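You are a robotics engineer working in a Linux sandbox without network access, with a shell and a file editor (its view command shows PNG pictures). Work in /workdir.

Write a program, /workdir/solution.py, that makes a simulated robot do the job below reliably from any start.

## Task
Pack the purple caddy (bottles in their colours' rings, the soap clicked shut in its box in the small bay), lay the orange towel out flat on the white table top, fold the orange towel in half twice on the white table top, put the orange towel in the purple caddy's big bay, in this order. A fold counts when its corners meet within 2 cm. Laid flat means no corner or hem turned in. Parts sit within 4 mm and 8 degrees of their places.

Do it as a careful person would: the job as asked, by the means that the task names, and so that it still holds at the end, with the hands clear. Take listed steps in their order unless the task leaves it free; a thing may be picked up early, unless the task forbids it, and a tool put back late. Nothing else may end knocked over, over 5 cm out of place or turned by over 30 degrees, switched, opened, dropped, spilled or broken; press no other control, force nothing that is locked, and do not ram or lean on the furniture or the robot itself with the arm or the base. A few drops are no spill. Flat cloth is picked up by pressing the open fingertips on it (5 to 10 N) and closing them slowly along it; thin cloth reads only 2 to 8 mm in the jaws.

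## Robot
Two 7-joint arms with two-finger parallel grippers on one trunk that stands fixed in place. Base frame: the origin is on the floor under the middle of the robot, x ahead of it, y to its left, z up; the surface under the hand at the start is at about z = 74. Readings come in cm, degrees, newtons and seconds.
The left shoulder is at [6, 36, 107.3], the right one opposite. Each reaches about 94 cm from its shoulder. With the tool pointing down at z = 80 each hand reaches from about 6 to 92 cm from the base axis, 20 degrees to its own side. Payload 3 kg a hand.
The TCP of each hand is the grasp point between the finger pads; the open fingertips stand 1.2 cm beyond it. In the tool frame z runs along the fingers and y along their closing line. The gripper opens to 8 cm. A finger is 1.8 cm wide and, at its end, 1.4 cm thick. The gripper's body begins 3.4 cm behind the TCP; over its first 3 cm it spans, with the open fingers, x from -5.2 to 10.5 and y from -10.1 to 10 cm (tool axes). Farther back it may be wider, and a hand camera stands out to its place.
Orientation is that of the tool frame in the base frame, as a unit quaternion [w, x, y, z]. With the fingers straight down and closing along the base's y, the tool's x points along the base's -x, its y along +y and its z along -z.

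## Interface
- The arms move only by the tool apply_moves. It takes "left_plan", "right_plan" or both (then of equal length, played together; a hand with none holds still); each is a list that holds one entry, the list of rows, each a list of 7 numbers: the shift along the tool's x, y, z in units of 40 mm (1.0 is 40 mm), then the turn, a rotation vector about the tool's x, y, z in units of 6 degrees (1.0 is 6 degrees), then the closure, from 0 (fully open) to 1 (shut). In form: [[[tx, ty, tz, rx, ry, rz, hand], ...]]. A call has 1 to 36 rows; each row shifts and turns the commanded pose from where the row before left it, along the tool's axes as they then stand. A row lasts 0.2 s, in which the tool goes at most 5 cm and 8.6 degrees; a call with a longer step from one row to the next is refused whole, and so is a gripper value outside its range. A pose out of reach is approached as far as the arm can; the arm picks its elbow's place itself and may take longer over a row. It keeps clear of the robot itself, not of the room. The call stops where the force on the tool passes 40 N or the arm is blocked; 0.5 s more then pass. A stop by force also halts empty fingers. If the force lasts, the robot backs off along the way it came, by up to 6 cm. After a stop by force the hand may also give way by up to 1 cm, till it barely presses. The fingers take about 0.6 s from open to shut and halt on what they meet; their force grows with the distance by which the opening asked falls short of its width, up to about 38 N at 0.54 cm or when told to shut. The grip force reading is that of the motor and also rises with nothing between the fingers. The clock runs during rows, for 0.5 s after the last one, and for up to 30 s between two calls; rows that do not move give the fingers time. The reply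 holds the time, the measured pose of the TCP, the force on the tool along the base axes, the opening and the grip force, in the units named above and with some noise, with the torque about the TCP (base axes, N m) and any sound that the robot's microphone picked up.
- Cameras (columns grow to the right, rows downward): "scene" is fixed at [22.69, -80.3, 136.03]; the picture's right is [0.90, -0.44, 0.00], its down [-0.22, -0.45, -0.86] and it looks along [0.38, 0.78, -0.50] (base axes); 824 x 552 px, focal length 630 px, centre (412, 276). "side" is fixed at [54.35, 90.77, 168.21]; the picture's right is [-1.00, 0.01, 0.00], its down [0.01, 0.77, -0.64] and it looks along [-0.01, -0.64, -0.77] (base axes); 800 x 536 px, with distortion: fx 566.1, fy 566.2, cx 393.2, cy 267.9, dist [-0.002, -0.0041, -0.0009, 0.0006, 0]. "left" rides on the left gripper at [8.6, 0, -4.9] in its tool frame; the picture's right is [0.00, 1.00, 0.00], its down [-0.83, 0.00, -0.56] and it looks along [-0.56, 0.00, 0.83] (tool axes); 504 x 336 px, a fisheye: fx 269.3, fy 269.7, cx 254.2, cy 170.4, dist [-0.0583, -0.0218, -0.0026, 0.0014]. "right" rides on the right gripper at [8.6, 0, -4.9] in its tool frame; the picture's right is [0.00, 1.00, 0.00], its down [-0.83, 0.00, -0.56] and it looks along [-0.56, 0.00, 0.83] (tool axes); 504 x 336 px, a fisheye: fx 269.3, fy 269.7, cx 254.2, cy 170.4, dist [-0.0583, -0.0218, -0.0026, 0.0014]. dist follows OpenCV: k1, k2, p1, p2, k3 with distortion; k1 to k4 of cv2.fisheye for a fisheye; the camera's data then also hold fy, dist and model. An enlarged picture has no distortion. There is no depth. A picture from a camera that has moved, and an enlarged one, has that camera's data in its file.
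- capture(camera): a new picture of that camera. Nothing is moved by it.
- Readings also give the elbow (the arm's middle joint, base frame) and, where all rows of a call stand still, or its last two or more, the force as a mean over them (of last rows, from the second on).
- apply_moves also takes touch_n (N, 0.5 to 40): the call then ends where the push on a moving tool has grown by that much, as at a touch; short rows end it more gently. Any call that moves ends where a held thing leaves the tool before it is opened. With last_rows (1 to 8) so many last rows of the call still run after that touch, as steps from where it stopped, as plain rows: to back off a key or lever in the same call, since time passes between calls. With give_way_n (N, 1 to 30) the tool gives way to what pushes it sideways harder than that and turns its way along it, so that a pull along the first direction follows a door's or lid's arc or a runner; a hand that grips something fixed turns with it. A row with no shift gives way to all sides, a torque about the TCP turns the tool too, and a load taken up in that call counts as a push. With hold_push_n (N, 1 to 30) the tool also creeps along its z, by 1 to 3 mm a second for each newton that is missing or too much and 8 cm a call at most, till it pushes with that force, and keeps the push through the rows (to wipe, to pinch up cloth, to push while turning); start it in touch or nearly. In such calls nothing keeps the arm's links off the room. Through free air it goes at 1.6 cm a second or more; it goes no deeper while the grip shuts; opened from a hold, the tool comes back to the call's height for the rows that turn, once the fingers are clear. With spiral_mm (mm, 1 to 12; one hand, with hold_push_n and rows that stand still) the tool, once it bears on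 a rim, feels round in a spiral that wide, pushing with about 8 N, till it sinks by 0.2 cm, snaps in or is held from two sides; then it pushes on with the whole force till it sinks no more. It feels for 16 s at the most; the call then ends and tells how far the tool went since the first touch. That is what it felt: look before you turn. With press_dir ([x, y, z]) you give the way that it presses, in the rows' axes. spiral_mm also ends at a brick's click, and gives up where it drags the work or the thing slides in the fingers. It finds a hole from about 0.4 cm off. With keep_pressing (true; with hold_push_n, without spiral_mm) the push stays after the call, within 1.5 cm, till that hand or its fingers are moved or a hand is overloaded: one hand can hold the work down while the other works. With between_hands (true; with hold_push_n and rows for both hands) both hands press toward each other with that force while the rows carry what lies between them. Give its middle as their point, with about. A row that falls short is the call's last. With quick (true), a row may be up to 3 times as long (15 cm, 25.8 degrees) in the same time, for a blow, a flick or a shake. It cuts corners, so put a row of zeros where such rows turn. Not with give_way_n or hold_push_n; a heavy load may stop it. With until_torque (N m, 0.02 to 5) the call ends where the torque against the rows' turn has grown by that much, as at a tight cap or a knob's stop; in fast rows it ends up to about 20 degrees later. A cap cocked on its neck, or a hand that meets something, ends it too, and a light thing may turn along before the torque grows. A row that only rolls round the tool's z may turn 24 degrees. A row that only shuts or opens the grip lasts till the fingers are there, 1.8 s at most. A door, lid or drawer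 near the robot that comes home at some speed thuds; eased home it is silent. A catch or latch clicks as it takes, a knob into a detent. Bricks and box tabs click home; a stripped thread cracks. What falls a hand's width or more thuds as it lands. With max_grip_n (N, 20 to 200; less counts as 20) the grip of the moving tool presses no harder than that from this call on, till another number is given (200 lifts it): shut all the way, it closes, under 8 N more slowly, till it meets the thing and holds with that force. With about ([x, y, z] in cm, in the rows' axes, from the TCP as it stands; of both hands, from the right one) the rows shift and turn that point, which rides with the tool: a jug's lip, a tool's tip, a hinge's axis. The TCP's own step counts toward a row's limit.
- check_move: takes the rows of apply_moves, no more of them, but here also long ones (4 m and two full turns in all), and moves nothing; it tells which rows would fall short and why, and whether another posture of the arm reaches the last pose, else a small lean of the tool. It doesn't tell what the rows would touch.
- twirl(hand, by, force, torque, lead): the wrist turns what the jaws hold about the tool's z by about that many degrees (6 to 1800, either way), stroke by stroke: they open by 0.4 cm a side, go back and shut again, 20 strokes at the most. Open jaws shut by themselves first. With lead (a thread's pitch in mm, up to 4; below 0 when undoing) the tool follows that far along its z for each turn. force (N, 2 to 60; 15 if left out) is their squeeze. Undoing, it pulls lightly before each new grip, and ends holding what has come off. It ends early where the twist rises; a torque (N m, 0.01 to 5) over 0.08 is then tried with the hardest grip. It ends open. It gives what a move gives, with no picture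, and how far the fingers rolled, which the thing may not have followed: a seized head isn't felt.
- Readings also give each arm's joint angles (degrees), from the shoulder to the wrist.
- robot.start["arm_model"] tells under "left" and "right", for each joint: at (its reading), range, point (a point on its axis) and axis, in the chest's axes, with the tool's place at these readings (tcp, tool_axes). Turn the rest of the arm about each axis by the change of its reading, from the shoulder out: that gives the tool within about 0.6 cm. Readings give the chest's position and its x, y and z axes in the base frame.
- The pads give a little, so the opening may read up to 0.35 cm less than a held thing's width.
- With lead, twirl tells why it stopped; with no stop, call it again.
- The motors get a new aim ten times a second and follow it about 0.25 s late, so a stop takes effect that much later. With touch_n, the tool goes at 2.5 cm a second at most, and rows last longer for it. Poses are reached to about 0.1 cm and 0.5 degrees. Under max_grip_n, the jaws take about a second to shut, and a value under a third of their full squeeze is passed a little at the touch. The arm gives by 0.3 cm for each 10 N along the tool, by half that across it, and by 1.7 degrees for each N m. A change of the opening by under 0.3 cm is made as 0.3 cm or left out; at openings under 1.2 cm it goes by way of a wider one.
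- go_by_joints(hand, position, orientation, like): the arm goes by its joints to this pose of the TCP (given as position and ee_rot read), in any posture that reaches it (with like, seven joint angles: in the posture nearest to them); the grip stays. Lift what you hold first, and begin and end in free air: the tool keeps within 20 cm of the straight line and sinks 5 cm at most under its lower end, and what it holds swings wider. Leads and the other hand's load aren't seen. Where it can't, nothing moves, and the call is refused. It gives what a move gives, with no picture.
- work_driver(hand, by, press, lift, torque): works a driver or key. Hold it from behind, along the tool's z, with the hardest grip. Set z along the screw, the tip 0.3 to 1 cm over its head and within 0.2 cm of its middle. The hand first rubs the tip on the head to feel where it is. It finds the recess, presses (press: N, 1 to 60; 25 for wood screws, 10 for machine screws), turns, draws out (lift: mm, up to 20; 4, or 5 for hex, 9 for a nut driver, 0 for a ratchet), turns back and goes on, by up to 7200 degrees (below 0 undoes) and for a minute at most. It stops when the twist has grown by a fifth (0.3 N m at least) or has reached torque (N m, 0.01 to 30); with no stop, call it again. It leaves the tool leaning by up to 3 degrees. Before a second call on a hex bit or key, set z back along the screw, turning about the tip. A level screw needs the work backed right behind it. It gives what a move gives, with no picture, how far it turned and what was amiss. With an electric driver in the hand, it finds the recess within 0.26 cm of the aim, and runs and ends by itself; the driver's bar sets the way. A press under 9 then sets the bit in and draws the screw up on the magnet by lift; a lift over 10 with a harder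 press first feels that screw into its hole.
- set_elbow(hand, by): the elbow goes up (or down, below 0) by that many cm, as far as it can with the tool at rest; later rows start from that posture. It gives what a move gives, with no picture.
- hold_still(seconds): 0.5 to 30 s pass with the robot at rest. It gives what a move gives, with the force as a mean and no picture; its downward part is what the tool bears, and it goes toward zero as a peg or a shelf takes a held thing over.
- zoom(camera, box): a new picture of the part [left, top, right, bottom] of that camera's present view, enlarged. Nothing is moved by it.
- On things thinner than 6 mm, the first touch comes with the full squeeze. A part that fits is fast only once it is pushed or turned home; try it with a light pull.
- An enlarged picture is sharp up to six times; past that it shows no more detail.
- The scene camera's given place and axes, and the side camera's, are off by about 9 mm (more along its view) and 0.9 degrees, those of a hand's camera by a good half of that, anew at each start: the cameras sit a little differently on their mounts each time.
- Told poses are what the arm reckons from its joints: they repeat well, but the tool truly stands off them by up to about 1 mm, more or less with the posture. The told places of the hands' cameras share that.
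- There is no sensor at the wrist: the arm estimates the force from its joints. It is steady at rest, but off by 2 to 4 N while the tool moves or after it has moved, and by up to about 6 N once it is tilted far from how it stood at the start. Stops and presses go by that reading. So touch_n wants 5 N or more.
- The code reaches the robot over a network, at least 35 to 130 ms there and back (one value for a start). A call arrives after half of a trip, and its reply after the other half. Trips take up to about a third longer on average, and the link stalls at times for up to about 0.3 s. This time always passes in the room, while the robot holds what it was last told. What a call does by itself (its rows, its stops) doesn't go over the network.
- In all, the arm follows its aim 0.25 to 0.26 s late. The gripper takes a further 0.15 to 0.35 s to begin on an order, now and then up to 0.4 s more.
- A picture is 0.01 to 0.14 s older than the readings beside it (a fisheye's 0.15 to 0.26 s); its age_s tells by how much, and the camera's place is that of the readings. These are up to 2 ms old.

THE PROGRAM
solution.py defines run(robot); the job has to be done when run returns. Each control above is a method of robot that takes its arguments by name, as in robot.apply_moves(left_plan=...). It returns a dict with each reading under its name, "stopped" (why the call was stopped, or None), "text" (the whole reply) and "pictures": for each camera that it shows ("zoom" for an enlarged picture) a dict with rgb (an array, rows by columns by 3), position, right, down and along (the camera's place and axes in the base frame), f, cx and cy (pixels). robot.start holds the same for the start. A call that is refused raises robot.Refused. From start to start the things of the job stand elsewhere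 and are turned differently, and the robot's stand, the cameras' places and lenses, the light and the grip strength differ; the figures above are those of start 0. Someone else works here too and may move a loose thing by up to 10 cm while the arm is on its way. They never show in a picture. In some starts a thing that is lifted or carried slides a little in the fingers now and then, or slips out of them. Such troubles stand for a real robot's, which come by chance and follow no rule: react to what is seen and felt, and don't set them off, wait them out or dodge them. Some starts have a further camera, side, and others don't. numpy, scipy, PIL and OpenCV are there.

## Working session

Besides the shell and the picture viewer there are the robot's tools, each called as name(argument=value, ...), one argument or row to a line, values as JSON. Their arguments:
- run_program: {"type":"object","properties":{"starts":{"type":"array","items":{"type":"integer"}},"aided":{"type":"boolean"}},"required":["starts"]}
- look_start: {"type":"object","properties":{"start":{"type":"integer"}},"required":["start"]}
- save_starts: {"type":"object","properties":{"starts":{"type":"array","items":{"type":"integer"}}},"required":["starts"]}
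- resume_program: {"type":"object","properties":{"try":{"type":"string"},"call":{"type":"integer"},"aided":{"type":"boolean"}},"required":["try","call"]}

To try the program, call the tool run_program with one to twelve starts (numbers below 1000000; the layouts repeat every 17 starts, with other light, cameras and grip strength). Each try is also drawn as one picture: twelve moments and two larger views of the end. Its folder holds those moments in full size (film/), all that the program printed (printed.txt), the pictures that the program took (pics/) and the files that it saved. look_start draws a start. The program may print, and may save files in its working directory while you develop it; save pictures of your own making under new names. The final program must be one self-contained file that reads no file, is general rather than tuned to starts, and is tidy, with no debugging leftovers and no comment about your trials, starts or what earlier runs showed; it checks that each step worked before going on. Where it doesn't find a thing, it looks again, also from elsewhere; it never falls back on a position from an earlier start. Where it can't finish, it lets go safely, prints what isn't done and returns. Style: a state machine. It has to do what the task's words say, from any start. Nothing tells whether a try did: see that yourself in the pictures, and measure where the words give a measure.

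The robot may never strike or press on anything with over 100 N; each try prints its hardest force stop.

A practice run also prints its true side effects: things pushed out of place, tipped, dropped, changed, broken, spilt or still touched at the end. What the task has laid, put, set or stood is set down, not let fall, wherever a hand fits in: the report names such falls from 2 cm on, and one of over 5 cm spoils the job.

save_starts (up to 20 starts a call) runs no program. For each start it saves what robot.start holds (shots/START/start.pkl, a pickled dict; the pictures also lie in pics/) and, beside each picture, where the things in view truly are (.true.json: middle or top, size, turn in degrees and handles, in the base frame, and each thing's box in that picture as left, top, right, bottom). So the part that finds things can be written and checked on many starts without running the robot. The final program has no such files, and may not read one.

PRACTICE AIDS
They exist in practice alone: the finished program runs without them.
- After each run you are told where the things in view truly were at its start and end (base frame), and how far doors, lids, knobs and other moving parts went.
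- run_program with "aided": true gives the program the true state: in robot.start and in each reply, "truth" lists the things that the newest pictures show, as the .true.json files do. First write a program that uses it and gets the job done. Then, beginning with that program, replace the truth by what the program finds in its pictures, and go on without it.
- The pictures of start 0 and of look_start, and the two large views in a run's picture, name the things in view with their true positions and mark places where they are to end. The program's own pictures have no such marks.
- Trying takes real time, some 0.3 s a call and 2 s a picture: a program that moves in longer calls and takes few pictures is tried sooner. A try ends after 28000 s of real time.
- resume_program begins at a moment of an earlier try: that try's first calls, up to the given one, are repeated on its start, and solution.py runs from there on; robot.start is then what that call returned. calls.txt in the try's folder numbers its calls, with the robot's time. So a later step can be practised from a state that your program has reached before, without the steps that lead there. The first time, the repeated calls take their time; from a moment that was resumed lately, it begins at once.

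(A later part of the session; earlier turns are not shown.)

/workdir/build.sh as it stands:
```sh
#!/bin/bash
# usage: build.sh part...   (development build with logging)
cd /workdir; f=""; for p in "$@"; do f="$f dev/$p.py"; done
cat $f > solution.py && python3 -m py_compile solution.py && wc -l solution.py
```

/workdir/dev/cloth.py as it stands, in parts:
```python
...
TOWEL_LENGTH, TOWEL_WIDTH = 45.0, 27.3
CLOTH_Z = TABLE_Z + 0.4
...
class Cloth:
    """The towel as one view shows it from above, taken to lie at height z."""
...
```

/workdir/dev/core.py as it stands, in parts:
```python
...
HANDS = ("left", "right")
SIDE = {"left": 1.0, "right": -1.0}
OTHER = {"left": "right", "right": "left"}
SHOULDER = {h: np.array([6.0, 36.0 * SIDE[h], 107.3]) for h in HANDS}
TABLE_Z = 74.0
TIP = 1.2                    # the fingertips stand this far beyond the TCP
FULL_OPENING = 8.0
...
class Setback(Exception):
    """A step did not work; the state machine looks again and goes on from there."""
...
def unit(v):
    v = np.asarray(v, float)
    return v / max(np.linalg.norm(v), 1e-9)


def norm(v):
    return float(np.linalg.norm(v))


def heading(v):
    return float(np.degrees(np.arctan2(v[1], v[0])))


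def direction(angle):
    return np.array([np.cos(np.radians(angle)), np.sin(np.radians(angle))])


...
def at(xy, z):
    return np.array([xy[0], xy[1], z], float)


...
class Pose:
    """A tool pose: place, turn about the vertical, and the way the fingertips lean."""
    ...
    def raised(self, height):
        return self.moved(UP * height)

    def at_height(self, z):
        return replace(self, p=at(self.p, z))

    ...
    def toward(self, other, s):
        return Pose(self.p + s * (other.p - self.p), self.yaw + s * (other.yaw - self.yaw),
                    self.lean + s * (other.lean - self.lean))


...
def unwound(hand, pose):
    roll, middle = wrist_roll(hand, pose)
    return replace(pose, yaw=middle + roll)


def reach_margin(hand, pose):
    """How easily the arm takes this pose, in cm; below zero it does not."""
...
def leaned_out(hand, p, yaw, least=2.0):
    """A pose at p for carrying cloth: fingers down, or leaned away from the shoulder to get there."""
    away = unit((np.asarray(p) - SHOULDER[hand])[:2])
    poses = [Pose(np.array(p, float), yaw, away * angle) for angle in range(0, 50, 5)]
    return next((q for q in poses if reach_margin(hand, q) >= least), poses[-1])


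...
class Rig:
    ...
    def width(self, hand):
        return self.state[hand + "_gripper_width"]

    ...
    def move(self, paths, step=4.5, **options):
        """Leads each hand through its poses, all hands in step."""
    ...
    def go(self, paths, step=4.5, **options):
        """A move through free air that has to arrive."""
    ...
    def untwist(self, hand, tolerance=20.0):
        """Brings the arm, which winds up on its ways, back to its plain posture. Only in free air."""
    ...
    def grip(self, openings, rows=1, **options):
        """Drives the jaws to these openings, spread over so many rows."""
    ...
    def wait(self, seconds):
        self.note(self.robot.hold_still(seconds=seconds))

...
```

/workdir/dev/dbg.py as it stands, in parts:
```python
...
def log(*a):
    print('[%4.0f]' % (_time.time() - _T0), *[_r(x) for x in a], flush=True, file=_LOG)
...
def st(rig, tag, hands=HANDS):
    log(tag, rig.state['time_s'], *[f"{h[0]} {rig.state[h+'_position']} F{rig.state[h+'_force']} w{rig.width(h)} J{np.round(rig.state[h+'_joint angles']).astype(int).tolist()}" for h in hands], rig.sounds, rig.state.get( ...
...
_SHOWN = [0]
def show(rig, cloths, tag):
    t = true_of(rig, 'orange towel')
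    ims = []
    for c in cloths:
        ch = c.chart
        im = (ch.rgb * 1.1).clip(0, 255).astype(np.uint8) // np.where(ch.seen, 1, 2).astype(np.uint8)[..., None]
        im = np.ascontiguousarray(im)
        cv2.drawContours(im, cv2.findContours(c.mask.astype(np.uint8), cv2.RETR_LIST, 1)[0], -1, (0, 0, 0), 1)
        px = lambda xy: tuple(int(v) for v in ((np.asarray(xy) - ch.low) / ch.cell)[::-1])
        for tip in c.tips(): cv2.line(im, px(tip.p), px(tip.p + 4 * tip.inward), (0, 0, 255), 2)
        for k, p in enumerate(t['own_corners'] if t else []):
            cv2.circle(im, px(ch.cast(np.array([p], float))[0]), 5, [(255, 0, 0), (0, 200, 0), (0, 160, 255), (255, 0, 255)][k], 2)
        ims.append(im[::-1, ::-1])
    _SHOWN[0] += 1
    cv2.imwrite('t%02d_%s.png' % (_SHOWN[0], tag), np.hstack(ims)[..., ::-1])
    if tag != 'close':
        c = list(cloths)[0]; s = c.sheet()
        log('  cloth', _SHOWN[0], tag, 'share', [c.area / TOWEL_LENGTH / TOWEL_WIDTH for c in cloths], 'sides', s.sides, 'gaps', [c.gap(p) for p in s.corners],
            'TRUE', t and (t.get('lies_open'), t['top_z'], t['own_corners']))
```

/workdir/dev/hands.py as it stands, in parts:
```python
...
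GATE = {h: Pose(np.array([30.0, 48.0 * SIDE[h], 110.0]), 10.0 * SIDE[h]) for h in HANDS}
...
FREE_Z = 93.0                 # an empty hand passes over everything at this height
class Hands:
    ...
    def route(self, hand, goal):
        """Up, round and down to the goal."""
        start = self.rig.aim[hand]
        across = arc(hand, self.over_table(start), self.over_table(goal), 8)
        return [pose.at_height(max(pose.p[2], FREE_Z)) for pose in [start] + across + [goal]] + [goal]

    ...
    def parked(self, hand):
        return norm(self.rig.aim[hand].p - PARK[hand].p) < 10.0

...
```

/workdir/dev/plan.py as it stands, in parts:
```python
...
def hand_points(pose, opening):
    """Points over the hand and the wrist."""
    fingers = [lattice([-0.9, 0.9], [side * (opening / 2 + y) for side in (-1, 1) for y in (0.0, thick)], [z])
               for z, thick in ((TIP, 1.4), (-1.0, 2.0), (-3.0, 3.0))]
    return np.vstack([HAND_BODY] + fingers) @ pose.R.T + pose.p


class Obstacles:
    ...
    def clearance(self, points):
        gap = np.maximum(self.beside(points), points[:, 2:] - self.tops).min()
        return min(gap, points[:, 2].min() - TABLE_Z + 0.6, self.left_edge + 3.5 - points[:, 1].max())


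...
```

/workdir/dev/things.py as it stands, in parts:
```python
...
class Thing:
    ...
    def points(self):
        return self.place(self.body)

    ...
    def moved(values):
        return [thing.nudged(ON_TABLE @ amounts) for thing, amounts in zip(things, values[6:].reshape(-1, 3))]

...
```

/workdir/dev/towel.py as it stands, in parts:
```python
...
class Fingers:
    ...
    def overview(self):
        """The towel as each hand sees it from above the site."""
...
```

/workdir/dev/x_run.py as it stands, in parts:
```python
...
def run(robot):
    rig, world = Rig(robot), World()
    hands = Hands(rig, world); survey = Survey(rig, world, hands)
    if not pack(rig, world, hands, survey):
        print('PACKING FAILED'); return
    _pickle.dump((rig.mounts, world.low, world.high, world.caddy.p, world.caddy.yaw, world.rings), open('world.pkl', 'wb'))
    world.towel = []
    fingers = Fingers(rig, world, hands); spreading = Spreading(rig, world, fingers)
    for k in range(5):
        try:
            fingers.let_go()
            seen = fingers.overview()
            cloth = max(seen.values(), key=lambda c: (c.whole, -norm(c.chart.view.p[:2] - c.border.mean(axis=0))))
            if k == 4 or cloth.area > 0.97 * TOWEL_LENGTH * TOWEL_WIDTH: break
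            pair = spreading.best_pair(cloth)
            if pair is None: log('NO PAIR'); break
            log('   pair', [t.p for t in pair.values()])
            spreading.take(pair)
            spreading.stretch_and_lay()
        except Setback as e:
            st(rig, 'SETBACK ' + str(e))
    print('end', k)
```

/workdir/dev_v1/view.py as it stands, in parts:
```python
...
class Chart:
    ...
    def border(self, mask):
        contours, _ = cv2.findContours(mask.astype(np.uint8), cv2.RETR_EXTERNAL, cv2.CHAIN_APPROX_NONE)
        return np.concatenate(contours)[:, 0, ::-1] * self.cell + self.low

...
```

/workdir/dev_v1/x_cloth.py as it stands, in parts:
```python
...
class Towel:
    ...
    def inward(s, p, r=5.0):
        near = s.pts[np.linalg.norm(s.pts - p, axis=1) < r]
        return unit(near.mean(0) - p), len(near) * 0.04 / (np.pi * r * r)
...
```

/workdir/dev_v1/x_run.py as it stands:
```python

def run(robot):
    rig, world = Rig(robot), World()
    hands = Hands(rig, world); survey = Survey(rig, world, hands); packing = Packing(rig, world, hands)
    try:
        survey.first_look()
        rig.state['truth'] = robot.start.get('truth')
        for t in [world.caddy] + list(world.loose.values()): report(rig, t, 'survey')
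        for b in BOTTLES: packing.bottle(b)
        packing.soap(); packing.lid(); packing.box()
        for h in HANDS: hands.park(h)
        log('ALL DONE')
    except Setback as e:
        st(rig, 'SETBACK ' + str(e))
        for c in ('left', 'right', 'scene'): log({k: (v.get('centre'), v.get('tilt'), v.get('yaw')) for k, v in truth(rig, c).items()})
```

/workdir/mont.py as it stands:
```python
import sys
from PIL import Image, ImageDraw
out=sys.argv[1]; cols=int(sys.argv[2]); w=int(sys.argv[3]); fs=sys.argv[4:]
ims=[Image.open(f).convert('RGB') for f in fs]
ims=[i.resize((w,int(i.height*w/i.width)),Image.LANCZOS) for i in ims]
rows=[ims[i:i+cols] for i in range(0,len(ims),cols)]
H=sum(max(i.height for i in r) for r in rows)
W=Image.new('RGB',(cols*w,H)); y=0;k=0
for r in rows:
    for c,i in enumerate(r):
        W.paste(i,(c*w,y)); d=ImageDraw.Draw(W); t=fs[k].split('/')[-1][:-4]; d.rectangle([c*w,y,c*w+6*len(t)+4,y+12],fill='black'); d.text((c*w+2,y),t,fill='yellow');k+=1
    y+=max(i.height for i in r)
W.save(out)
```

```bash
cd /workdir; cat > tl.sh <<'E'
#!/bin/bash
# usage: tl.sh RUN START [width] : towel part of the log, shortened
sed -n '/PACKED/,$p' runs/$1_start$2/log.txt | sed -E 's/ J\[[^]]*\]//g; s/heard: snap//; s/ None$//; s/, /,/g' | cut -c1-${3:-200}
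E
chmod +x tl.sh; for s in 0 1 3; do echo == $s; ./tl.sh 039 $s 230 | grep -v pressed; done
```

```text
== 0
[ 278] PACKED 0
[ 288]   cloth 1 overview share [0.25,0.25] sides [12.02,24.45,14.92,24.75] gaps [0.99,0.77,1.83,2.7] TRUE [0.24,82.3,[[58.4,23.5,75.6],[63.6,11.7,74.3],[70.8,-1.9,74.3],[59.1,18.1,79.2]]]
[ 288]    tips [[[71.31,19.43],0.26,'lr'],[[70.71,-1.57],0.28,'lr'],[[58.71,23.83],0.29,'l'],[[53.71,15.23],0.3,'lr'],[[58.31,0.23],0.3,'lr']]
[ 288]    pair [[58.71,23.83],[70.71,-1.57]]
[ 327] pinched 312.5 l [61.42,20.28,76.04] F[-0.1,-0.7,3.0] w1.68 r [67.96,0.5,75.41] F[-0.8,-1.1,1.2] w1.57  stopped in row 5 (right hand): the force on the tool passed its limit at 40 N (the reading
[ 360] stretched 34.8 321.2 l [38.06,44.12,110.27] F[2.1,-4.3,1.0] w0.95 r [38.34,9.37,110.24] F[1.7,4.0,0.5] w0.4  stopped in row 15 (right hand): the force on the tool changed by as much as was asked; the
[ 394] set down 330.5 l [65.29,43.75,76.2] F[0.3,-3.7,2.8] w0.95 r [65.34,10.12,76.3] F[1.5,3.6,1.7] w0.4  stopped in row 5 (right hand): the force on the tool changed by as much as was asked; the 
[ 418]   cloth 4 overview share [0.32,0.31] sides [17.11,33.81,17.15,42.5] gaps [11.7,0.12,0.42,6.24] TRUE [0.32,79.1,[[64.5,48.1,74.3],[57.6,28.5,78.4],[65.5,6.0,74.8],[69.3,26.6,74.3]]]
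[ 418]    tips [[[66.11,5.23],0.17,'lr'],[[64.91,48.43],0.28,'l'],[[55.11,35.23],0.3,'l'],[[74.11,41.83],0.31,'l']]
[ 418]    pair [[64.91,48.43],[66.11,5.23]]
[ 443] pinched 365.0 l [65.26,44.3,75.23] F[0.8,-1.7,0.2] w3.6 r [65.52,10.3,75.25] F[0.0,0.0,0.2] w3.67  stopped in row 3 (left hand): the force on the tool passed its limit at 40 N (the readings
[ 452] SETBACK the right hand has no hold of the towel 370.0 l [37.98,41.39,110.11] F[-0.3,-1.0,-1.5] w0.8 r [38.01,12.33,110.13] F[0.0,0.4,-0.6] w0.0 
[ 470] set down 379.1 l [38.02,41.44,78.71] F[-0.5,1.5,3.6] w0.8 r [38.0,12.46,75.47] F[-0.5,-0.4,1.8] w0.0 
[ 484]   cloth 7 overview share [0.22,0.24] sides [14.8,18.09,17.91,15.6] gaps [1.7,0.14,1.27,1.86] TRUE [0.23,82.6,[[37.5,46.4,75.8],[34.8,45.8,74.4],[51.8,30.3,74.9],[40.0,48.2,74.3]]]
[ 484]    tips [[[51.71,30.23],0.13,'l'],[[35.71,46.23],0.31,'l'],[[40.31,48.23],0.33,'l'],[[50.91,46.03],0.33,'l'],[[35.31,30.43],0.39,'lr']]
[ 484] NO PAIR
== 1
[ 347] PACKED 1
[ 357]   cloth 1 overview share [0.26,0.26] sides [17.02,24.65,14.57,26.65] gaps [6.89,0.64,2.27,3.16] TRUE [0.26,80.7,[[54.5,3.9,74.4],[60.7,-8.2,74.3],[68.2,-21.4,74.4],[54.5,-0.7,77.3]]]
[ 357]    tips [[[68.13,-21.07],0.24,'lr'],[[66.33,0.73],0.29,'lr'],[[48.53,-5.67],0.31,'lr'],[[54.33,3.73],0.31,'lr'],[[55.93,-19.27],0.32,'lr'],[[66.93,-10.27],0.35,'lr']]
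[ 357]    pair [[54.33,3.73],[68.13,-21.07]]
[ 394] pinched 395.3 l [57.44,1.14,76.52] F[-1.6,0.1,5.8] w1.04 r [64.89,-18.34,75.62] F[-1.8,-0.5,8.2] w0.41 
[ 430] stretched 35.5 404.1 l [37.97,24.4,109.94] F[-1.3,-4.7,1.2] w0.93 r [37.9,-11.13,109.94] F[-0.5,3.7,0.1] w0.38  stopped in row 16 (left hand): the force on the tool changed by as much as was asked; the 
[ 460] set down 413.3 l [65.32,23.85,76.82] F[0.1,-1.4,2.6] w0.93 r [65.31,-10.31,75.61] F[-1.2,2.8,2.4] w0.38  stopped in row 6 (right hand): the force on the tool changed by as much as was asked; the 
[ 473]   cloth 4 overview share [0.5,0.52] sides [22.35,40.56,19.51,41.91] gaps [8.12,9.15,1.83,0.38] TRUE [0.49,80.0,[[64.6,27.9,75.9],[50.1,24.5,74.3],[69.1,-13.6,74.3],[62.2,9.1,74.4]]]
[ 473]    tips [[[65.53,28.13],0.23,'l'],[[68.93,-14.07],0.27,'r'],[[50.13,24.33],0.29,'lr'],[[73.53,20.73],0.31,'l']]
[ 473]    pair [[50.13,24.33],[68.93,-14.07]]
[ 503] pinched 449.0 l [53.53,22.1,75.63] F[1.8,-0.6,6.6] w0.81 r [68.3,-9.44,75.56] F[-0.1,0.0,10.6] w0.81 
[ 511] SETBACK the left hand did not get to [ 38.   21.6 110. ]: stopped in row 7 (left hand): the held thing left the tool; the commanded pose is now the measured one 452.6 l [46.9,21.12,95.24] F[-0.2,-1.0,2.3] w0.0 r [54.35,-8.0
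[ 529] set down 461.8 l [46.95,21.1,75.72] F[-0.4,-0.2,1.8] w0.0 r [54.38,-8.0,76.65] F[-1.3,-1.0,4.3] w0.49  stopped in row 15 (right hand): the force on the tool changed by as much as was asked; the
[ 541]   cloth 7 overview share [0.59,0.59] sides [27.14,39.53,27.08,34.39] gaps [3.45,15.01,0.51,0.44] TRUE [0.58,79.5,[[60.7,30.4,74.3],[36.5,17.5,74.3],[54.4,-12.7,75.6],[52.0,-1.0,74.2]]]
[ 541]    tips [[[54.93,-13.87],0.14,'lr'],[[36.73,17.33],0.27,'lr'],[[60.73,30.13],0.3,'lr'],[[46.53,-9.87],0.31,'lr'],[[66.33,17.93],0.35,'lr']]
[ 541]    pair [[60.73,30.13],[54.93,-13.87]]
[ 563] pinched 493.0 l [59.48,26.46,75.67] F[-0.9,0.5,3.5] w1.22 r [53.56,-8.22,75.97] F[-1.1,-2.2,3.3] w1.33  stopped in row 6 (right hand): the held thing left the tool; the commanded pose is now the
[ 585] stretched 44.2 501.6 l [37.92,28.82,110.06] F[-0.7,-3.9,0.3] w0.46 r [38.07,-15.36,110.15] F[-1.1,4.6,0.8] w0.7  stopped in row 16 (left hand): the force on the tool changed by as much as was asked; the 
[ 608] set down 511.1 l [65.25,28.28,76.0] F[-0.5,-2.0,2.9] w0.46 r [65.45,-15.02,76.02] F[-0.2,1.6,3.9] w0.7  stopped in row 6 (right hand): the force on the tool changed by as much as was asked; the 
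[ 626]   cloth 10 overview share [0.6,0.6] sides [21.07,46.58,24.2,43.45] gaps [0.38,13.92,0.18,0.76] TRUE [0.58,79.7,[[66.8,31.0,74.3],[44.7,18.2,74.5],[64.7,-20.4,74.3],[54.9,-10.5,74.7]]]
[ 626]    tips [[[64.53,-19.87],0.24,'r'],[[67.53,31.33],0.25,'l'],[[55.33,-10.47],0.3,'lr'],[[44.93,18.73],0.3,'lr']]
[ 626]    pair [[67.53,31.33],[55.33,-10.47]]
[ 681] pinched 547.3 l [64.97,25.8,75.87] F[-0.1,-2.6,6.3] w0.96 r [59.17,-9.72,76.0] F[-0.4,-0.2,7.8] w0.52 
[ 706] stretched 37.2 554.4 l [38.03,25.32,110.0] F[-1.2,-5.1,1.2] w0.7 r [37.99,-11.92,109.96] F[0.1,3.7,-0.1] w0.46  stopped in row 8 (right hand): the force on the tool changed by as much as was asked; the 
[ 729] set down 563.4 l [65.24,24.75,76.41] F[0.0,0.0,2.5] w0.7 r [65.28,-11.53,76.82] F[-1.6,0.1,4.3] w0.46  stopped in row 4 (right hand): the force on the tool changed by as much as was asked; the 
[ 758]   cloth 13 overview share [0.4,0.39] sides [19.2,44.84,18.83,47.2] gaps [6.9,0.69,0.27,13.21] TRUE [0.39,78.6,[[66.4,28.7,75.1],[49.7,11.7,74.6],[68.1,-17.7,74.3],[61.2,-14.6,76.8]]]
== 3
[ 349] PACKED 1
[ 359]   cloth 1 overview share [0.16,0.25] sides [13.0,23.6,11.31,23.16] gaps [8.06,1.02,1.8,2.7] TRUE [0.23,81.2,[[72.3,-1.7,76.2],[79.3,-12.3,74.3],[87.0,-24.9,74.3],[73.7,-5.2,78.3]]]
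[ 359]    tips [[[72.92,-1.5],0.25,'lr'],[[86.92,-24.7],0.27,'r'],[[68.32,-9.9],0.3,'lr'],[[85.32,-3.9],0.3,'r'],[[77.52,-24.7],0.33,'r'],[[74.12,-20.9],0.37,'r']]
[ 359]    pair [[72.92,-1.5],[86.92,-24.7]]
[ 397] pinched 417.4 l [75.47,-5.32,75.98] F[-0.1,-0.9,3.4] w1.82 r [83.91,-21.94,75.64] F[-0.9,-0.6,3.9] w0.5 
[ 424] stretched 21.9 423.6 l [49.33,12.67,110.33] F[-1.4,-3.0,-2.9] w1.75 r [49.03,-9.22,109.92] F[-0.5,2.5,0.2] w0.5  stopped in row 3 (right hand): the force on the tool changed by as much as was asked; the 
[ 459] set down 432.9 l [77.08,12.19,77.39] F[-0.7,0.3,1.9] w1.75 r [76.82,-8.76,75.71] F[-1.5,1.6,3.1] w0.5  stopped in row 6 (right hand): the force on the tool changed by as much as was asked; the 
[ 470]   cloth 4 overview share [0.24,0.25] sides [13.26,25.14,13.75,26.79] gaps [1.66,0.85,0.34,5.96] TRUE [0.24,80.5,[[77.9,17.7,77.3],[69.6,8.6,75.2],[79.2,-11.1,74.3],[76.4,13.8,77.6]]]
[ 470]    tips [[[70.92,13.1],0.29,'l'],[[79.72,17.1],0.31,'l'],[[78.32,-10.9],0.32,'r'],[[67.72,-8.5],0.34,'lr'],[[65.72,-2.7],0.39,'lr']]
[ 470]    pair [[79.72,17.1],[67.72,-8.5]]
[ 505] pinched 467.0 l [77.55,12.66,75.26] F[0.6,0.2,-2.0] w2.77 r [69.76,-4.03,76.61] F[-0.7,0.2,3.2] w2.58  stopped in row 4 (left hand): the force on the tool passed its limit at 40 N (the readings
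[ 523] stretched 23.1 473.3 l [49.22,13.27,110.21] F[-0.6,-5.1,-1.0] w1.15 r [49.16,-9.81,110.2] F[-0.3,1.2,0.6] w0.68  stopped in row 3 (right hand): the force on the tool changed by as much as was asked; the 
[ 549] set down 482.2 l [76.96,12.73,75.79] F[-1.9,-1.2,3.5] w1.15 r [76.8,-9.28,76.83] F[0.8,0.8,3.3] w0.7  stopped in row 4 (right hand): the force on the tool changed by as much as was asked; the 
[ 570]   cloth 7 overview share [0.3,0.25] sides [12.75,32.84,16.06,32.42] gaps [2.99,2.38,1.18,8.81] TRUE [0.28,80.2,[[83.7,18.0,75.7],[68.8,7.1,74.3],[78.2,-6.6,74.3],[76.5,13.3,79.0]]]
[ 570]    tips [[[84.12,17.9],0.35,''],[[66.52,4.5],0.36,'lr'],[[72.52,-13.9],0.38,'r'],[[86.32,13.3],0.39,'l'],[[77.72,-11.9],0.4,'lr']]
[ 570]    pair [[86.32,13.3],[72.52,-13.9]]
[ 575] SETBACK the towel is not where it was 505.4 l [82.58,13.68,89.31] F[-0.8,-0.3,-0.8] w8.0 r [73.14,-10.11,88.78] F[-2.3,0.5,-2.1] w7.95 
[ 582]   cloth 9 overview share [0.3,0.25] sides [12.82,32.62,16.02,32.26] gaps [2.96,2.35,1.1,8.78] TRUE [0.28,80.2,[[83.7,18.0,75.7],[68.8,7.1,74.3],[78.2,-6.6,74.3],[76.5,13.3,79.0]]]
[ 582]    tips [[[86.52,14.7],0.35,'l'],[[66.52,4.5],0.37,'lr'],[[72.32,-13.7],0.39,'r'],[[77.72,-11.7],0.4,'lr']]
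[ 582]    pair [[86.52,14.7],[72.32,-13.7]]
[ 586] SETBACK the towel is not where it was 521.7 l [82.82,14.19,89.32] F[0.3,-0.8,0.5] w8.0 r [73.0,-9.9,88.79] F[-0.8,-0.9,0.0] w7.95 
[ 593]   cloth 11 overview share [0.31,0.25] sides [12.81,32.68,16.07,32.26] gaps [2.92,1.71,1.18,8.81] TRUE [0.28,80.2,[[83.7,18.0,75.7],[68.8,7.1,74.3],[78.2,-6.6,74.3],[76.5,13.3,79.0]]]
```

```bash
cd /workdir && for s in 0 3 15; do ./tl.sh 039 $s 170 | grep -A1 pressed | grep -v "^--" | cut -c8-; done; python3 mont.py /tmp/m.png 4 480 $(for s in 0 1 8 15 16 6 10; do ls runs/039_start$s/t*overview.png; done | head -0) 2>/dev/null; cat > tm.py <<'E'
import sys,glob,cv2,numpy as np
# tm.py RUN start... : the towel overviews of each start in a row
rows=[]
for s in sys.argv[2:]:
    ims=[cv2.imread(f) for f in sorted(glob.glob(f'runs/{sys.argv[1]}_start{s}/t*overview.png'))][:7]
    ims=[cv2.resize(i[:, :i.shape[1]//2][40:, :390],(290,250),interpolation=cv2.INTER_AREA) for i in ims]
    if not ims: continue
    cv2.putText(ims[0],s,(3,18),0,0.7,(0,0,255),2); rows.append(ims)
n=max(map(len,rows))
cv2.imwrite('/tmp/m.png',np.vstack([np.hstack(r+[r[0]*0]*(n-len(r))) for r in rows]))
E
python3 tm.py 039 0 1 8 15 16 6 10
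```

```text
pressed 310.0 l [61.48,20.29,76.1] F[-0.7,0.5,4.4] w6.5 r [67.97,0.45,75.41] F[-2.1,-3.0,9.5] w6.53 
pinched 312.5 l [61.42,20.28,76.04] F[-0.1,-0.7,3.0] w1.68 r [67.96,0.5,75.41] F[-0.8,-1.1,1.2] w1.57  stopped in row 5 (right hand): the force on the tool passed 
pressed 363.2 l [65.26,44.3,75.23] F[-1.5,-1.4,5.5] w6.5 r [65.49,10.29,75.25] F[-0.8,-0.6,5.3] w6.5 
pinched 365.0 l [65.26,44.3,75.23] F[0.8,-1.7,0.2] w3.6 r [65.52,10.3,75.25] F[0.0,0.0,0.2] w3.67  stopped in row 3 (left hand): the force on the tool passed its l
pressed 412.5 l [75.39,-5.33,75.99] F[0.7,-1.3,3.5] w6.5 r [83.92,-21.94,75.63] F[-1.1,-0.5,3.3] w6.5 
pinched 417.4 l [75.47,-5.32,75.98] F[-0.1,-0.9,3.4] w1.82 r [83.91,-21.94,75.64] F[-0.9,-0.6,3.9] w0.5 
pressed 459.1 l [77.55,12.7,75.25] F[-0.8,0.2,2.1] w6.47 r [69.82,-4.1,76.53] F[-1.3,-0.7,6.1] w6.47 
pinched 467.0 l [77.55,12.66,75.26] F[0.6,0.2,-2.0] w2.77 r [69.76,-4.03,76.61] F[-0.7,0.2,3.2] w2.58  stopped in row 4 (left hand): the force on the tool passed i
pressed 356.1 l [48.41,0.81,76.46] F[-0.6,-0.6,4.6] w6.47 r [47.96,-18.59,75.63] F[-0.2,-3.1,4.9] w6.51 
pinched 358.9 l [48.39,0.79,76.58] F[-0.4,0.1,4.8] w2.73 r [47.88,-18.53,75.73] F[0.2,-1.1,0.2] w2.9  stopped in row 4 (left hand): the held thing left the tool; t
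pressed 401.4 l [59.4,15.76,76.9] F[-1.0,1.2,8.0] w6.47 r [66.19,-2.91,75.23] F[-1.0,-1.1,3.7] w6.47 
pinched 405.5 l [59.38,15.78,76.81] F[0.6,0.4,3.2] w1.05 r [66.18,-2.96,75.21] F[0.8,-0.5,0.7] w0.77  stopped in row 6 (right hand): the force on the tool passed i
pressed 449.3 l [42.93,11.39,75.56] F[-0.4,0.8,6.8] w6.51 r [66.46,-2.44,75.46] F[-1.3,-0.9,7.2] w6.44 
pinched 457.8 l [42.95,11.49,75.57] F[-0.9,1.2,8.3] w0.88 r [66.52,-2.37,75.47] F[1.8,-1.5,7.8] w0.8 
pressed 502.7 l [69.01,25.0,75.66] F[-2.3,1.2,6.0] w6.51 r [52.4,-4.54,75.6] F[0.4,-0.3,4.7] w6.47 
pinched 511.3 l [69.06,25.02,75.66] F[-0.7,-0.4,6.4] w0.8 r [52.37,-4.51,75.58] F[-0.3,-0.9,6.2] w0.77 
```

View /tmp/m.png

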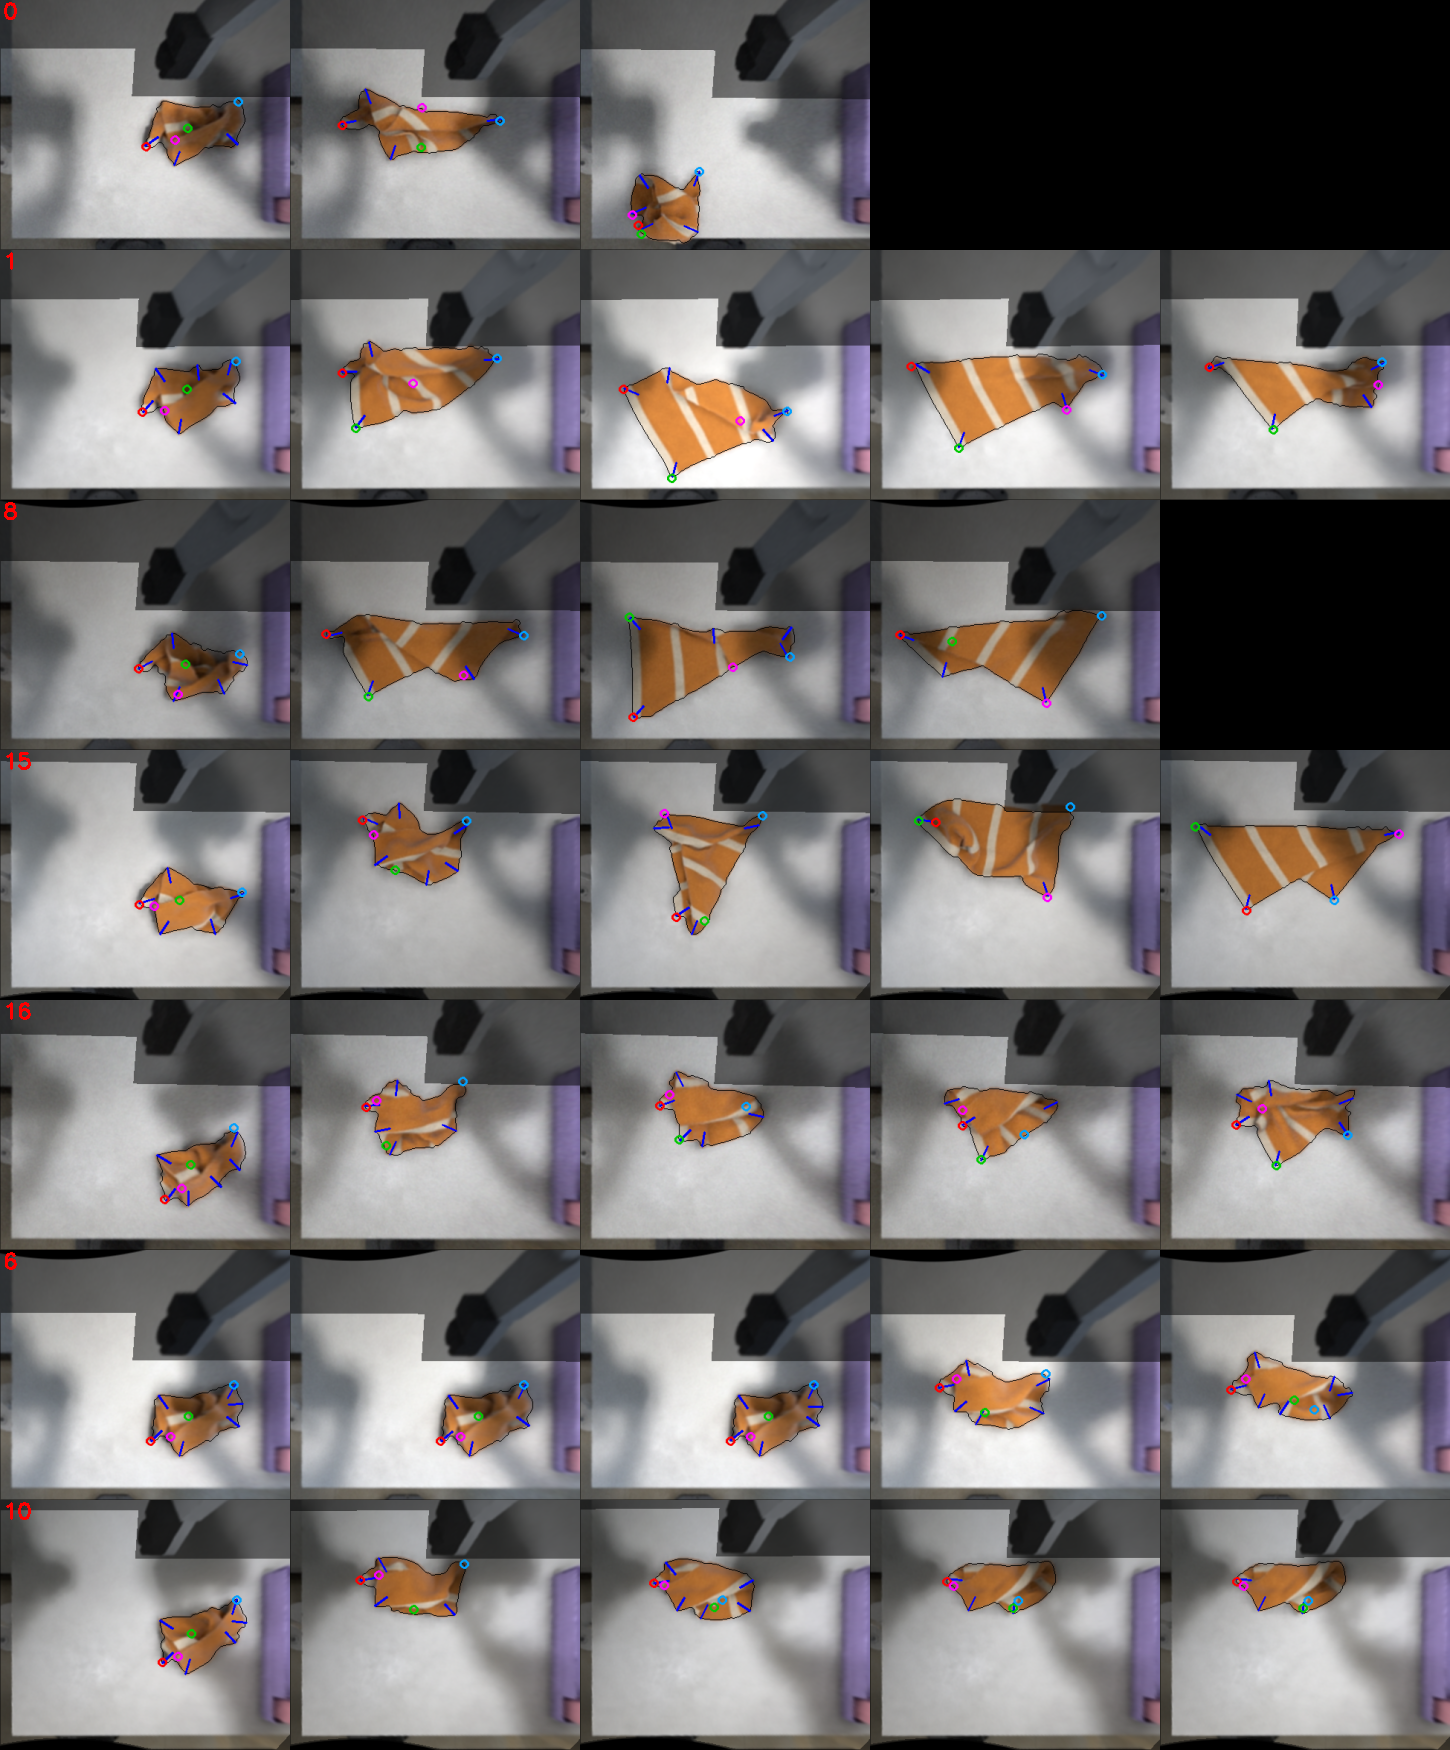

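```bash
cd /workdir
cat > dev/towel.py <<'E'


# ----------------------------------------------------------- handling cloth

PINCH_OPENING = 6.5
PINCH_DEPTH = 4.0             # how far in from a tip the fingers take it
TOUCH_Z = CLOTH_Z + TIP       # the TCP's height with the fingertips on one layer
HOVER_Z = 89.0


class Fingers:
    """Looking at the towel, pinching it and letting go of it."""

    def __init__(self, rig, world, hands):
        self.rig, self.world, self.hands = rig, world, hands
        self.holding = []             # the hands that hold the towel, the older grip first

    @property
    def site(self):
        """Where the middle of the spread towel's near hem is to lie."""
        world = self.world
        return np.array([max(world.low[0] + 4.0, 41.0), (world.caddy.points[:, 1].max() + world.high[1]) / 2 + 1.5])

    def lookout(self, hand):
        pose = Pose(at(self.site + [TOWEL_WIDTH / 2, 18.0 * SIDE[hand]], 118.0), 0.0, np.array([-17.0, 0.0]))
        return pose.moved(unit(at(SHOULDER[hand] - pose.p, 0.0)) * max(3.0 - reach_margin(hand, pose), 0.0))

    def travel(self, goals):
        """Brings the hands to these poses together."""
        rig, hands = self.rig, self.hands
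        for hand in goals:
            if hands.parked(hand):
                rig.go({hand: GATE[hand]})
        rig.go({hand: hands.route(hand, goal) for hand, goal in goals.items()})

    def look(self, hand, z=CLOTH_Z):
        cloth = Cloth(self.rig.look(hand), self.world.low, self.world.high, z)
        show(self.rig, [cloth], 'far' if self.rig.aim[hand].p[2] > 95 else 'close')  # DBG
        return cloth

    def overview(self):
        """The towel from above the site, as the hand that has the better view sees it."""
        self.travel({hand: self.lookout(hand) for hand in HANDS})
        for hand in HANDS:
            self.rig.untwist(hand)
        return max((self.look(hand) for hand in HANDS),
                   key=lambda cloth: (cloth.whole, -norm(cloth.chart.view.p[:2] - cloth.border.mean(axis=0))))

    def pose_at(self, hand, xy, yaw):
        """The pose for a pinch there, leaned about the closing line where the reach needs it; None if there is none."""
        obstacles = self.world.obstacles()
        for angle in (0.0, 10.0, -10.0, 20.0, -20.0, 30.0, -30.0):
            pose = unwound(hand, Pose(at(xy, TOUCH_Z), yaw, angle * direction(yaw)))
            if (min(reach_margin(hand, pose), reach_margin(hand, pose.at_height(FREE_Z))) > 0.7
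                    and obstacles.clearance(hand_points(pose, PINCH_OPENING)) > 0.3):
                return pose
        return None

    def feel_down(self, hand, force, sink=0.0):
        """Lowers the fingertips on to the cloth, but never quite on to the bare table."""
        rig = self.rig
        floor = rig.aim[hand].raised(TABLE_Z + 0.2 - hand_points(rig.aim[hand], PINCH_OPENING)[:, 2].min())
        rig.move({hand: floor}, 0.35, touch_n=force)
        if sink:
            rig.move({hand: floor.at_height(max(rig.aim[hand].p[2] - sink, floor.p[2]))})

    def pinch(self, poses, opening=PINCH_OPENING):
        """Presses the open fingertips on the cloth and shuts them slowly along it."""
        rig = self.rig
        rig.opening.update({hand: opening for hand in poses})
        rig.go({hand: pose.raised(4.0) for hand, pose in poses.items()})
        for hand in poses:
            self.feel_down(hand, 7.0, 0.25)
        st(rig, 'pressed', poses)  # DBG
        self.holding += list(poses)
        for rows in (6, 2):
            rig.grip({hand: 0.0 for hand in poses}, rows)
        st(rig, 'pinched', poses)  # DBG
        self.check_hold()

    def check_hold(self):
        for hand in self.holding:
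            if self.rig.width(hand) < 0.12:
                raise Setback(f"the {hand} hand has no hold of the towel")

    def carry(self, stations, step=3.0):
        """Leads the hands with the towel through these stations, each a pose for every hand that moves."""
        self.rig.go({hand: [station[hand] for station in stations] for hand in stations[0]}, step)
        self.check_hold()

    def open(self, hands, opening=PINCH_OPENING, rows=4):
        self.rig.grip({hand: opening for hand in hands}, rows)
        self.rig.grip({hand: opening for hand in hands})
        self.holding = [hand for hand in self.holding if hand not in hands]

    def release(self, hands):
        """Sets the fingertips down, opens them along the cloth and draws them up."""
        rig = self.rig
        for hand in hands:
            self.feel_down(hand, 6.0)
        st(rig, 'set down', hands)  # DBG
        self.open(hands)
        rig.go({hand: [rig.aim[hand].raised(3.0), rig.aim[hand].at_height(HOVER_Z)] for hand in hands}, 2.0)
        rig.opening.update({hand: FULL_OPENING for hand in hands})

    def forget_lost(self):
        """Opens and lifts the hands that have lost their hold."""
        rig = self.rig
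        for hand in HANDS:
            if hand not in self.holding or rig.width(hand) < 0.12:
                self.open([hand], FULL_OPENING, 1)
                rig.go({hand: rig.aim[hand].at_height(max(rig.aim[hand].p[2], FREE_Z))})


DIAGONAL_GAP = 41.0           # from this far apart the hands hold opposite corners
HEM_GAP = 31.0                # and from this far the ends of a long hem
TWO_HAND_HANG, ONE_HAND_HANG = 110.0, 126.0      # heights at which the towel hangs free


class Spreading:
    """Lays the towel out. What hangs lowest is a corner, and trails flat when it is drawn over the table.
    So the hands take turns till they hold opposite corners, and from there get to the ends of a long hem."""

    def __init__(self, rig, world, fingers):
        self.rig, self.world, self.fingers = rig, world, fingers
        self.way = None               # with a long hem in the hands: toward which side it is laid

    def pose_for(self, hand, tip, turns=(0.0,)):
        poses = (self.fingers.pose_at(hand, tip.p + PINCH_DEPTH * tip.inward, heading(tip.inward) + spin) for spin in turns)
        return next((pose for pose in poses if pose is not None), None)

    def take(self, tips, turns=(0.0,)):
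        """Looks at each tip from close by and pinches it."""
        fingers = self.fingers
        fingers.travel({hand: self.pose_for(hand, tip, turns).at_height(HOVER_Z) for hand, tip in tips.items()})
        poses = {}
        for hand, tip in tips.items():
            near = [other for other in fingers.look(hand).tips() if norm(other.p - tip.p) < 4.5]
            poses[hand] = near and self.pose_for(hand, near[0], turns)
            if not poses[hand]:
                raise Setback("the towel is not where it was")
        fingers.pinch(poses)

    def free_hem(self, cloth):
        """The ends of a long hem that lies straight and open, for the left and the right hand; None if there is none."""
        corners = [tip for tip in cloth.tips() if 0.2 < tip.fill < 0.34]
        hems = []
        for left, right in ((a, b) for a in corners for b in corners if a.p[1] - b.p[1] > 15.0):
            along, length = unit(right.p - left.p), norm(right.p - left.p)
            square = all(0.5 < cosine < 0.87 for cosine in (left.inward @ along, -right.inward @ along))
            bow = max(cloth.gap(left.p + s * length * along) for s in np.linspace(0.1, 0.9, 9))
            if 39.0 < length < 47.0 and square and bow < 2.5 and self.pose_for("left", left) and self.pose_for("right", right):
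                hems.append((bow - length, {"left": left, "right": right}))
        return min(hems, key=lambda hem: hem[0])[1] if hems else None

    def begin(self, cloth):
        """Takes a long hem if one lies free, or else the sharpest tip."""
        hem = self.free_hem(cloth)
        log('   tips', [(tip.p, tip.fill) for tip in cloth.tips()], 'hem', hem and [t.p for t in hem.values()])  # DBG
        if hem is not None:
            self.take(hem)
            self.way = -np.sign(hem["left"].inward[0] + hem["right"].inward[0])
            return
        turns, middle = (0.0, 180.0), cloth.border.mean(axis=0)
        options = [(hand, tip) for tip in cloth.tips() for hand in HANDS if self.pose_for(hand, tip, turns)]
        if not options:
            raise Setback("no tip of the towel can be reached")
        hand, tip = min(options, key=lambda option: option[1].fill - 0.01 * norm(option[1].p - middle)
                        + 0.001 * abs(norm(option[1].p - SHOULDER[option[0]][:2]) - 55.0))
        self.fingers.travel({OTHER[hand]: self.aside(OTHER[hand])})
        self.take({hand: tip}, turns)

    def aside(self, hand):
        """Where a hand waits while the other one works."""
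        return Pose(np.array([32.0, SIDE[hand] * max(SIDE[hand] * self.fingers.site[1] + 34.0, 42.0), 108.0]), -45.0 * SIDE[hand])

    def trail(self):
        """Lets the towel hang from one hand, draws it over the table and takes the trailing corner with the other."""
        rig, fingers = self.rig, self.fingers
        holder, self.way = fingers.holding[0], None
        free, side = OTHER[holder], SIDE[holder]
        start, way = fingers.site + [0.0, -7.0 - 9.0 * side], unit([26.0, 36.0 * side])
        fingers.travel({free: self.aside(free)})
        path = [leaned_out(holder, at(start + far * way, z), heading(-way))
                for far, z in ((0.0, ONE_HAND_HANG), (18.0, TABLE_Z + 42.0), (44.0, TABLE_Z + 15.0))]
        fingers.carry([{holder: rig.aim[holder].toward(path[0], 0.0).at_height(max(rig.aim[holder].p[2], 100.0))}, {holder: path[0]}])
        rig.wait(1.0)
        fingers.carry([{holder: pose} for pose in path[1:]], 2.0)
        fingers.travel({free: Pose(at(start + 2.0 * way, 100.0), heading(way))})
        tips = [tip for tip in fingers.look(free).tips() if self.pose_for(free, tip) and norm(tip.p - path[-1].p[:2]) > 18.0]
        if not tips:
            raise Setback("no corner of the towel trails")
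        self.take({free: min(tips, key=lambda tip: tip.p @ way + 20.0 * tip.fill)})

    def abreast(self, x, z, gap):
        """Both hands over the site, facing each other."""
        y = self.fingers.site[1]
        return {hand: leaned_out(hand, [x, y + SIDE[hand] * gap / 2, z], -90.0 * SIDE[hand], 1.0) for hand in HANDS}

    def gap(self):
        return norm(self.rig.aim["left"].p - self.rig.aim["right"].p)

    def stretch(self, way):
        """Lifts the towel to where its laying begins and draws it taut; returns how far the hands are apart then."""
        rig, fingers = self.rig, self.fingers
        x = fingers.site[0] + TOWEL_WIDTH / 2 - way * 16.0
        lifted = {hand: rig.aim[hand].raised(8.0).moved(1.5 * unit(rig.aim[OTHER[hand]].p - rig.aim[hand].p)) for hand in HANDS}
        fingers.carry([lifted, self.abreast(x, TWO_HAND_HANG, np.clip(self.gap() - 5.0, 20.0, 32.0))])
        rig.move(self.abreast(x, TWO_HAND_HANG, 48.0), 0.5, touch_n=6.0)
        st(rig, f'stretched {self.gap():.1f}')  # DBG
        fingers.check_hold()
        return self.gap()

    def lay(self, way):
        """Draws the hanging towel on to the site, away from the robot or toward it."""
        middle, gap = self.fingers.site[0] + TOWEL_WIDTH / 2, self.gap() - 1.0
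        self.fingers.carry([self.abreast(middle + way * far, TABLE_Z + height, gap)
                            for far, height in ((-18.5, 28.0), (-11.5, 23.0), (6.5, 4.6), (10.5, 3.1))], 2.0)

    def change_corner(self):
        """With the towel laid from opposite corners: the older grip goes to the corner that trails on its side."""
        rig, fingers = self.rig, self.fingers
        free, keeper = fingers.holding
        fingers.release([free])
        fingers.travel({free: fingers.lookout(free)})
        kept = rig.aim[keeper].p[:2]
        tips = [tip for tip in fingers.look(free).tips() if tip.p[0] < kept[0] - 10.0 and self.pose_for(free, tip)]
        tips = [tip for tip in tips if 35.0 < norm(tip.p - kept) < 46.0 and tip.fill < 0.35]
        if tips:
            self.take({free: tips[0]})
            self.way = -1.0

    def step(self):
        """The next move with the towel in the hands."""
        fingers = self.fingers
        if len(fingers.holding) == 1:
            return self.trail()
        gap = self.stretch(self.way or 1.0)
        if self.way is not None and HEM_GAP < gap < DIAGONAL_GAP:
            self.lay(self.way)
            fingers.release(HANDS)
        elif self.way is None and gap >= DIAGONAL_GAP:
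            self.lay(1.0)
            self.change_corner()
        else:
            fingers.open(fingers.holding[:1], FULL_OPENING, 1)
E
python3 - <<'E'
p='/workdir/dev/dbg.py'; s=open(p).read()
s=s.replace("    if tag != 'close':\n        c = list","    if tag != 'close' and not _SHOWN[1:]:\n        c = list")
s=s.replace("'TRUE', t and (t.get('lies_open'), t['top_z'], t['own_corners']))","'TRUE', t and (t.get('lies_open'), t['top_z']))")
open(p,'w').write(s)
p='/workdir/dev/x_run.py'; s=open(p).read()
s=s[:s.index("    for k in range(5):")]+'''    looks = 0
    for k in range(14):
        try:
            if not fingers.holding:
                cloth = fingers.overview(); looks += 1
                if looks == 4 or cloth.area > 0.98 * TOWEL_LENGTH * TOWEL_WIDTH: break
                spreading.begin(cloth)
            else:
                spreading.step()
        except Setback as e:
            st(rig, 'SETBACK ' + str(e))
            fingers.forget_lost()
    print('end', k)
'''
open(p,'w').write(s)
E
cat > tm.py <<'E'
import sys,glob,cv2,numpy as np,os
# tm.py RUN kinds start... : the towel pictures of each start in a row (kinds: far|close|all)
rows=[]
for s in sys.argv[3:]:
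    fs=sorted(glob.glob(f'runs/{sys.argv[1]}_start{s}/t[0-9]*.png'))
    fs=[f for f in fs if sys.argv[2]=='all' or sys.argv[2] in f]
    ims=[cv2.resize(cv2.imread(f)[60:, 20:400],(220,184),interpolation=cv2.INTER_AREA) for f in fs]
    for f,i in zip(fs,ims): cv2.putText(i,s+':'+os.path.basename(f)[1:3],(3,14),0,0.5,(0,0,255),2)
    rows+=[ims[k:k+9] for k in range(0,len(ims),9)]
n=max(map(len,rows))
cv2.imwrite('/tmp/m.png',np.vstack([np.hstack(r+[r[0]*0]*(n-len(r))) for r in rows]))
E
./build.sh core view things plan world hands survey packing cloth towel dbg x_run
```

```text
1953 solution.py
```

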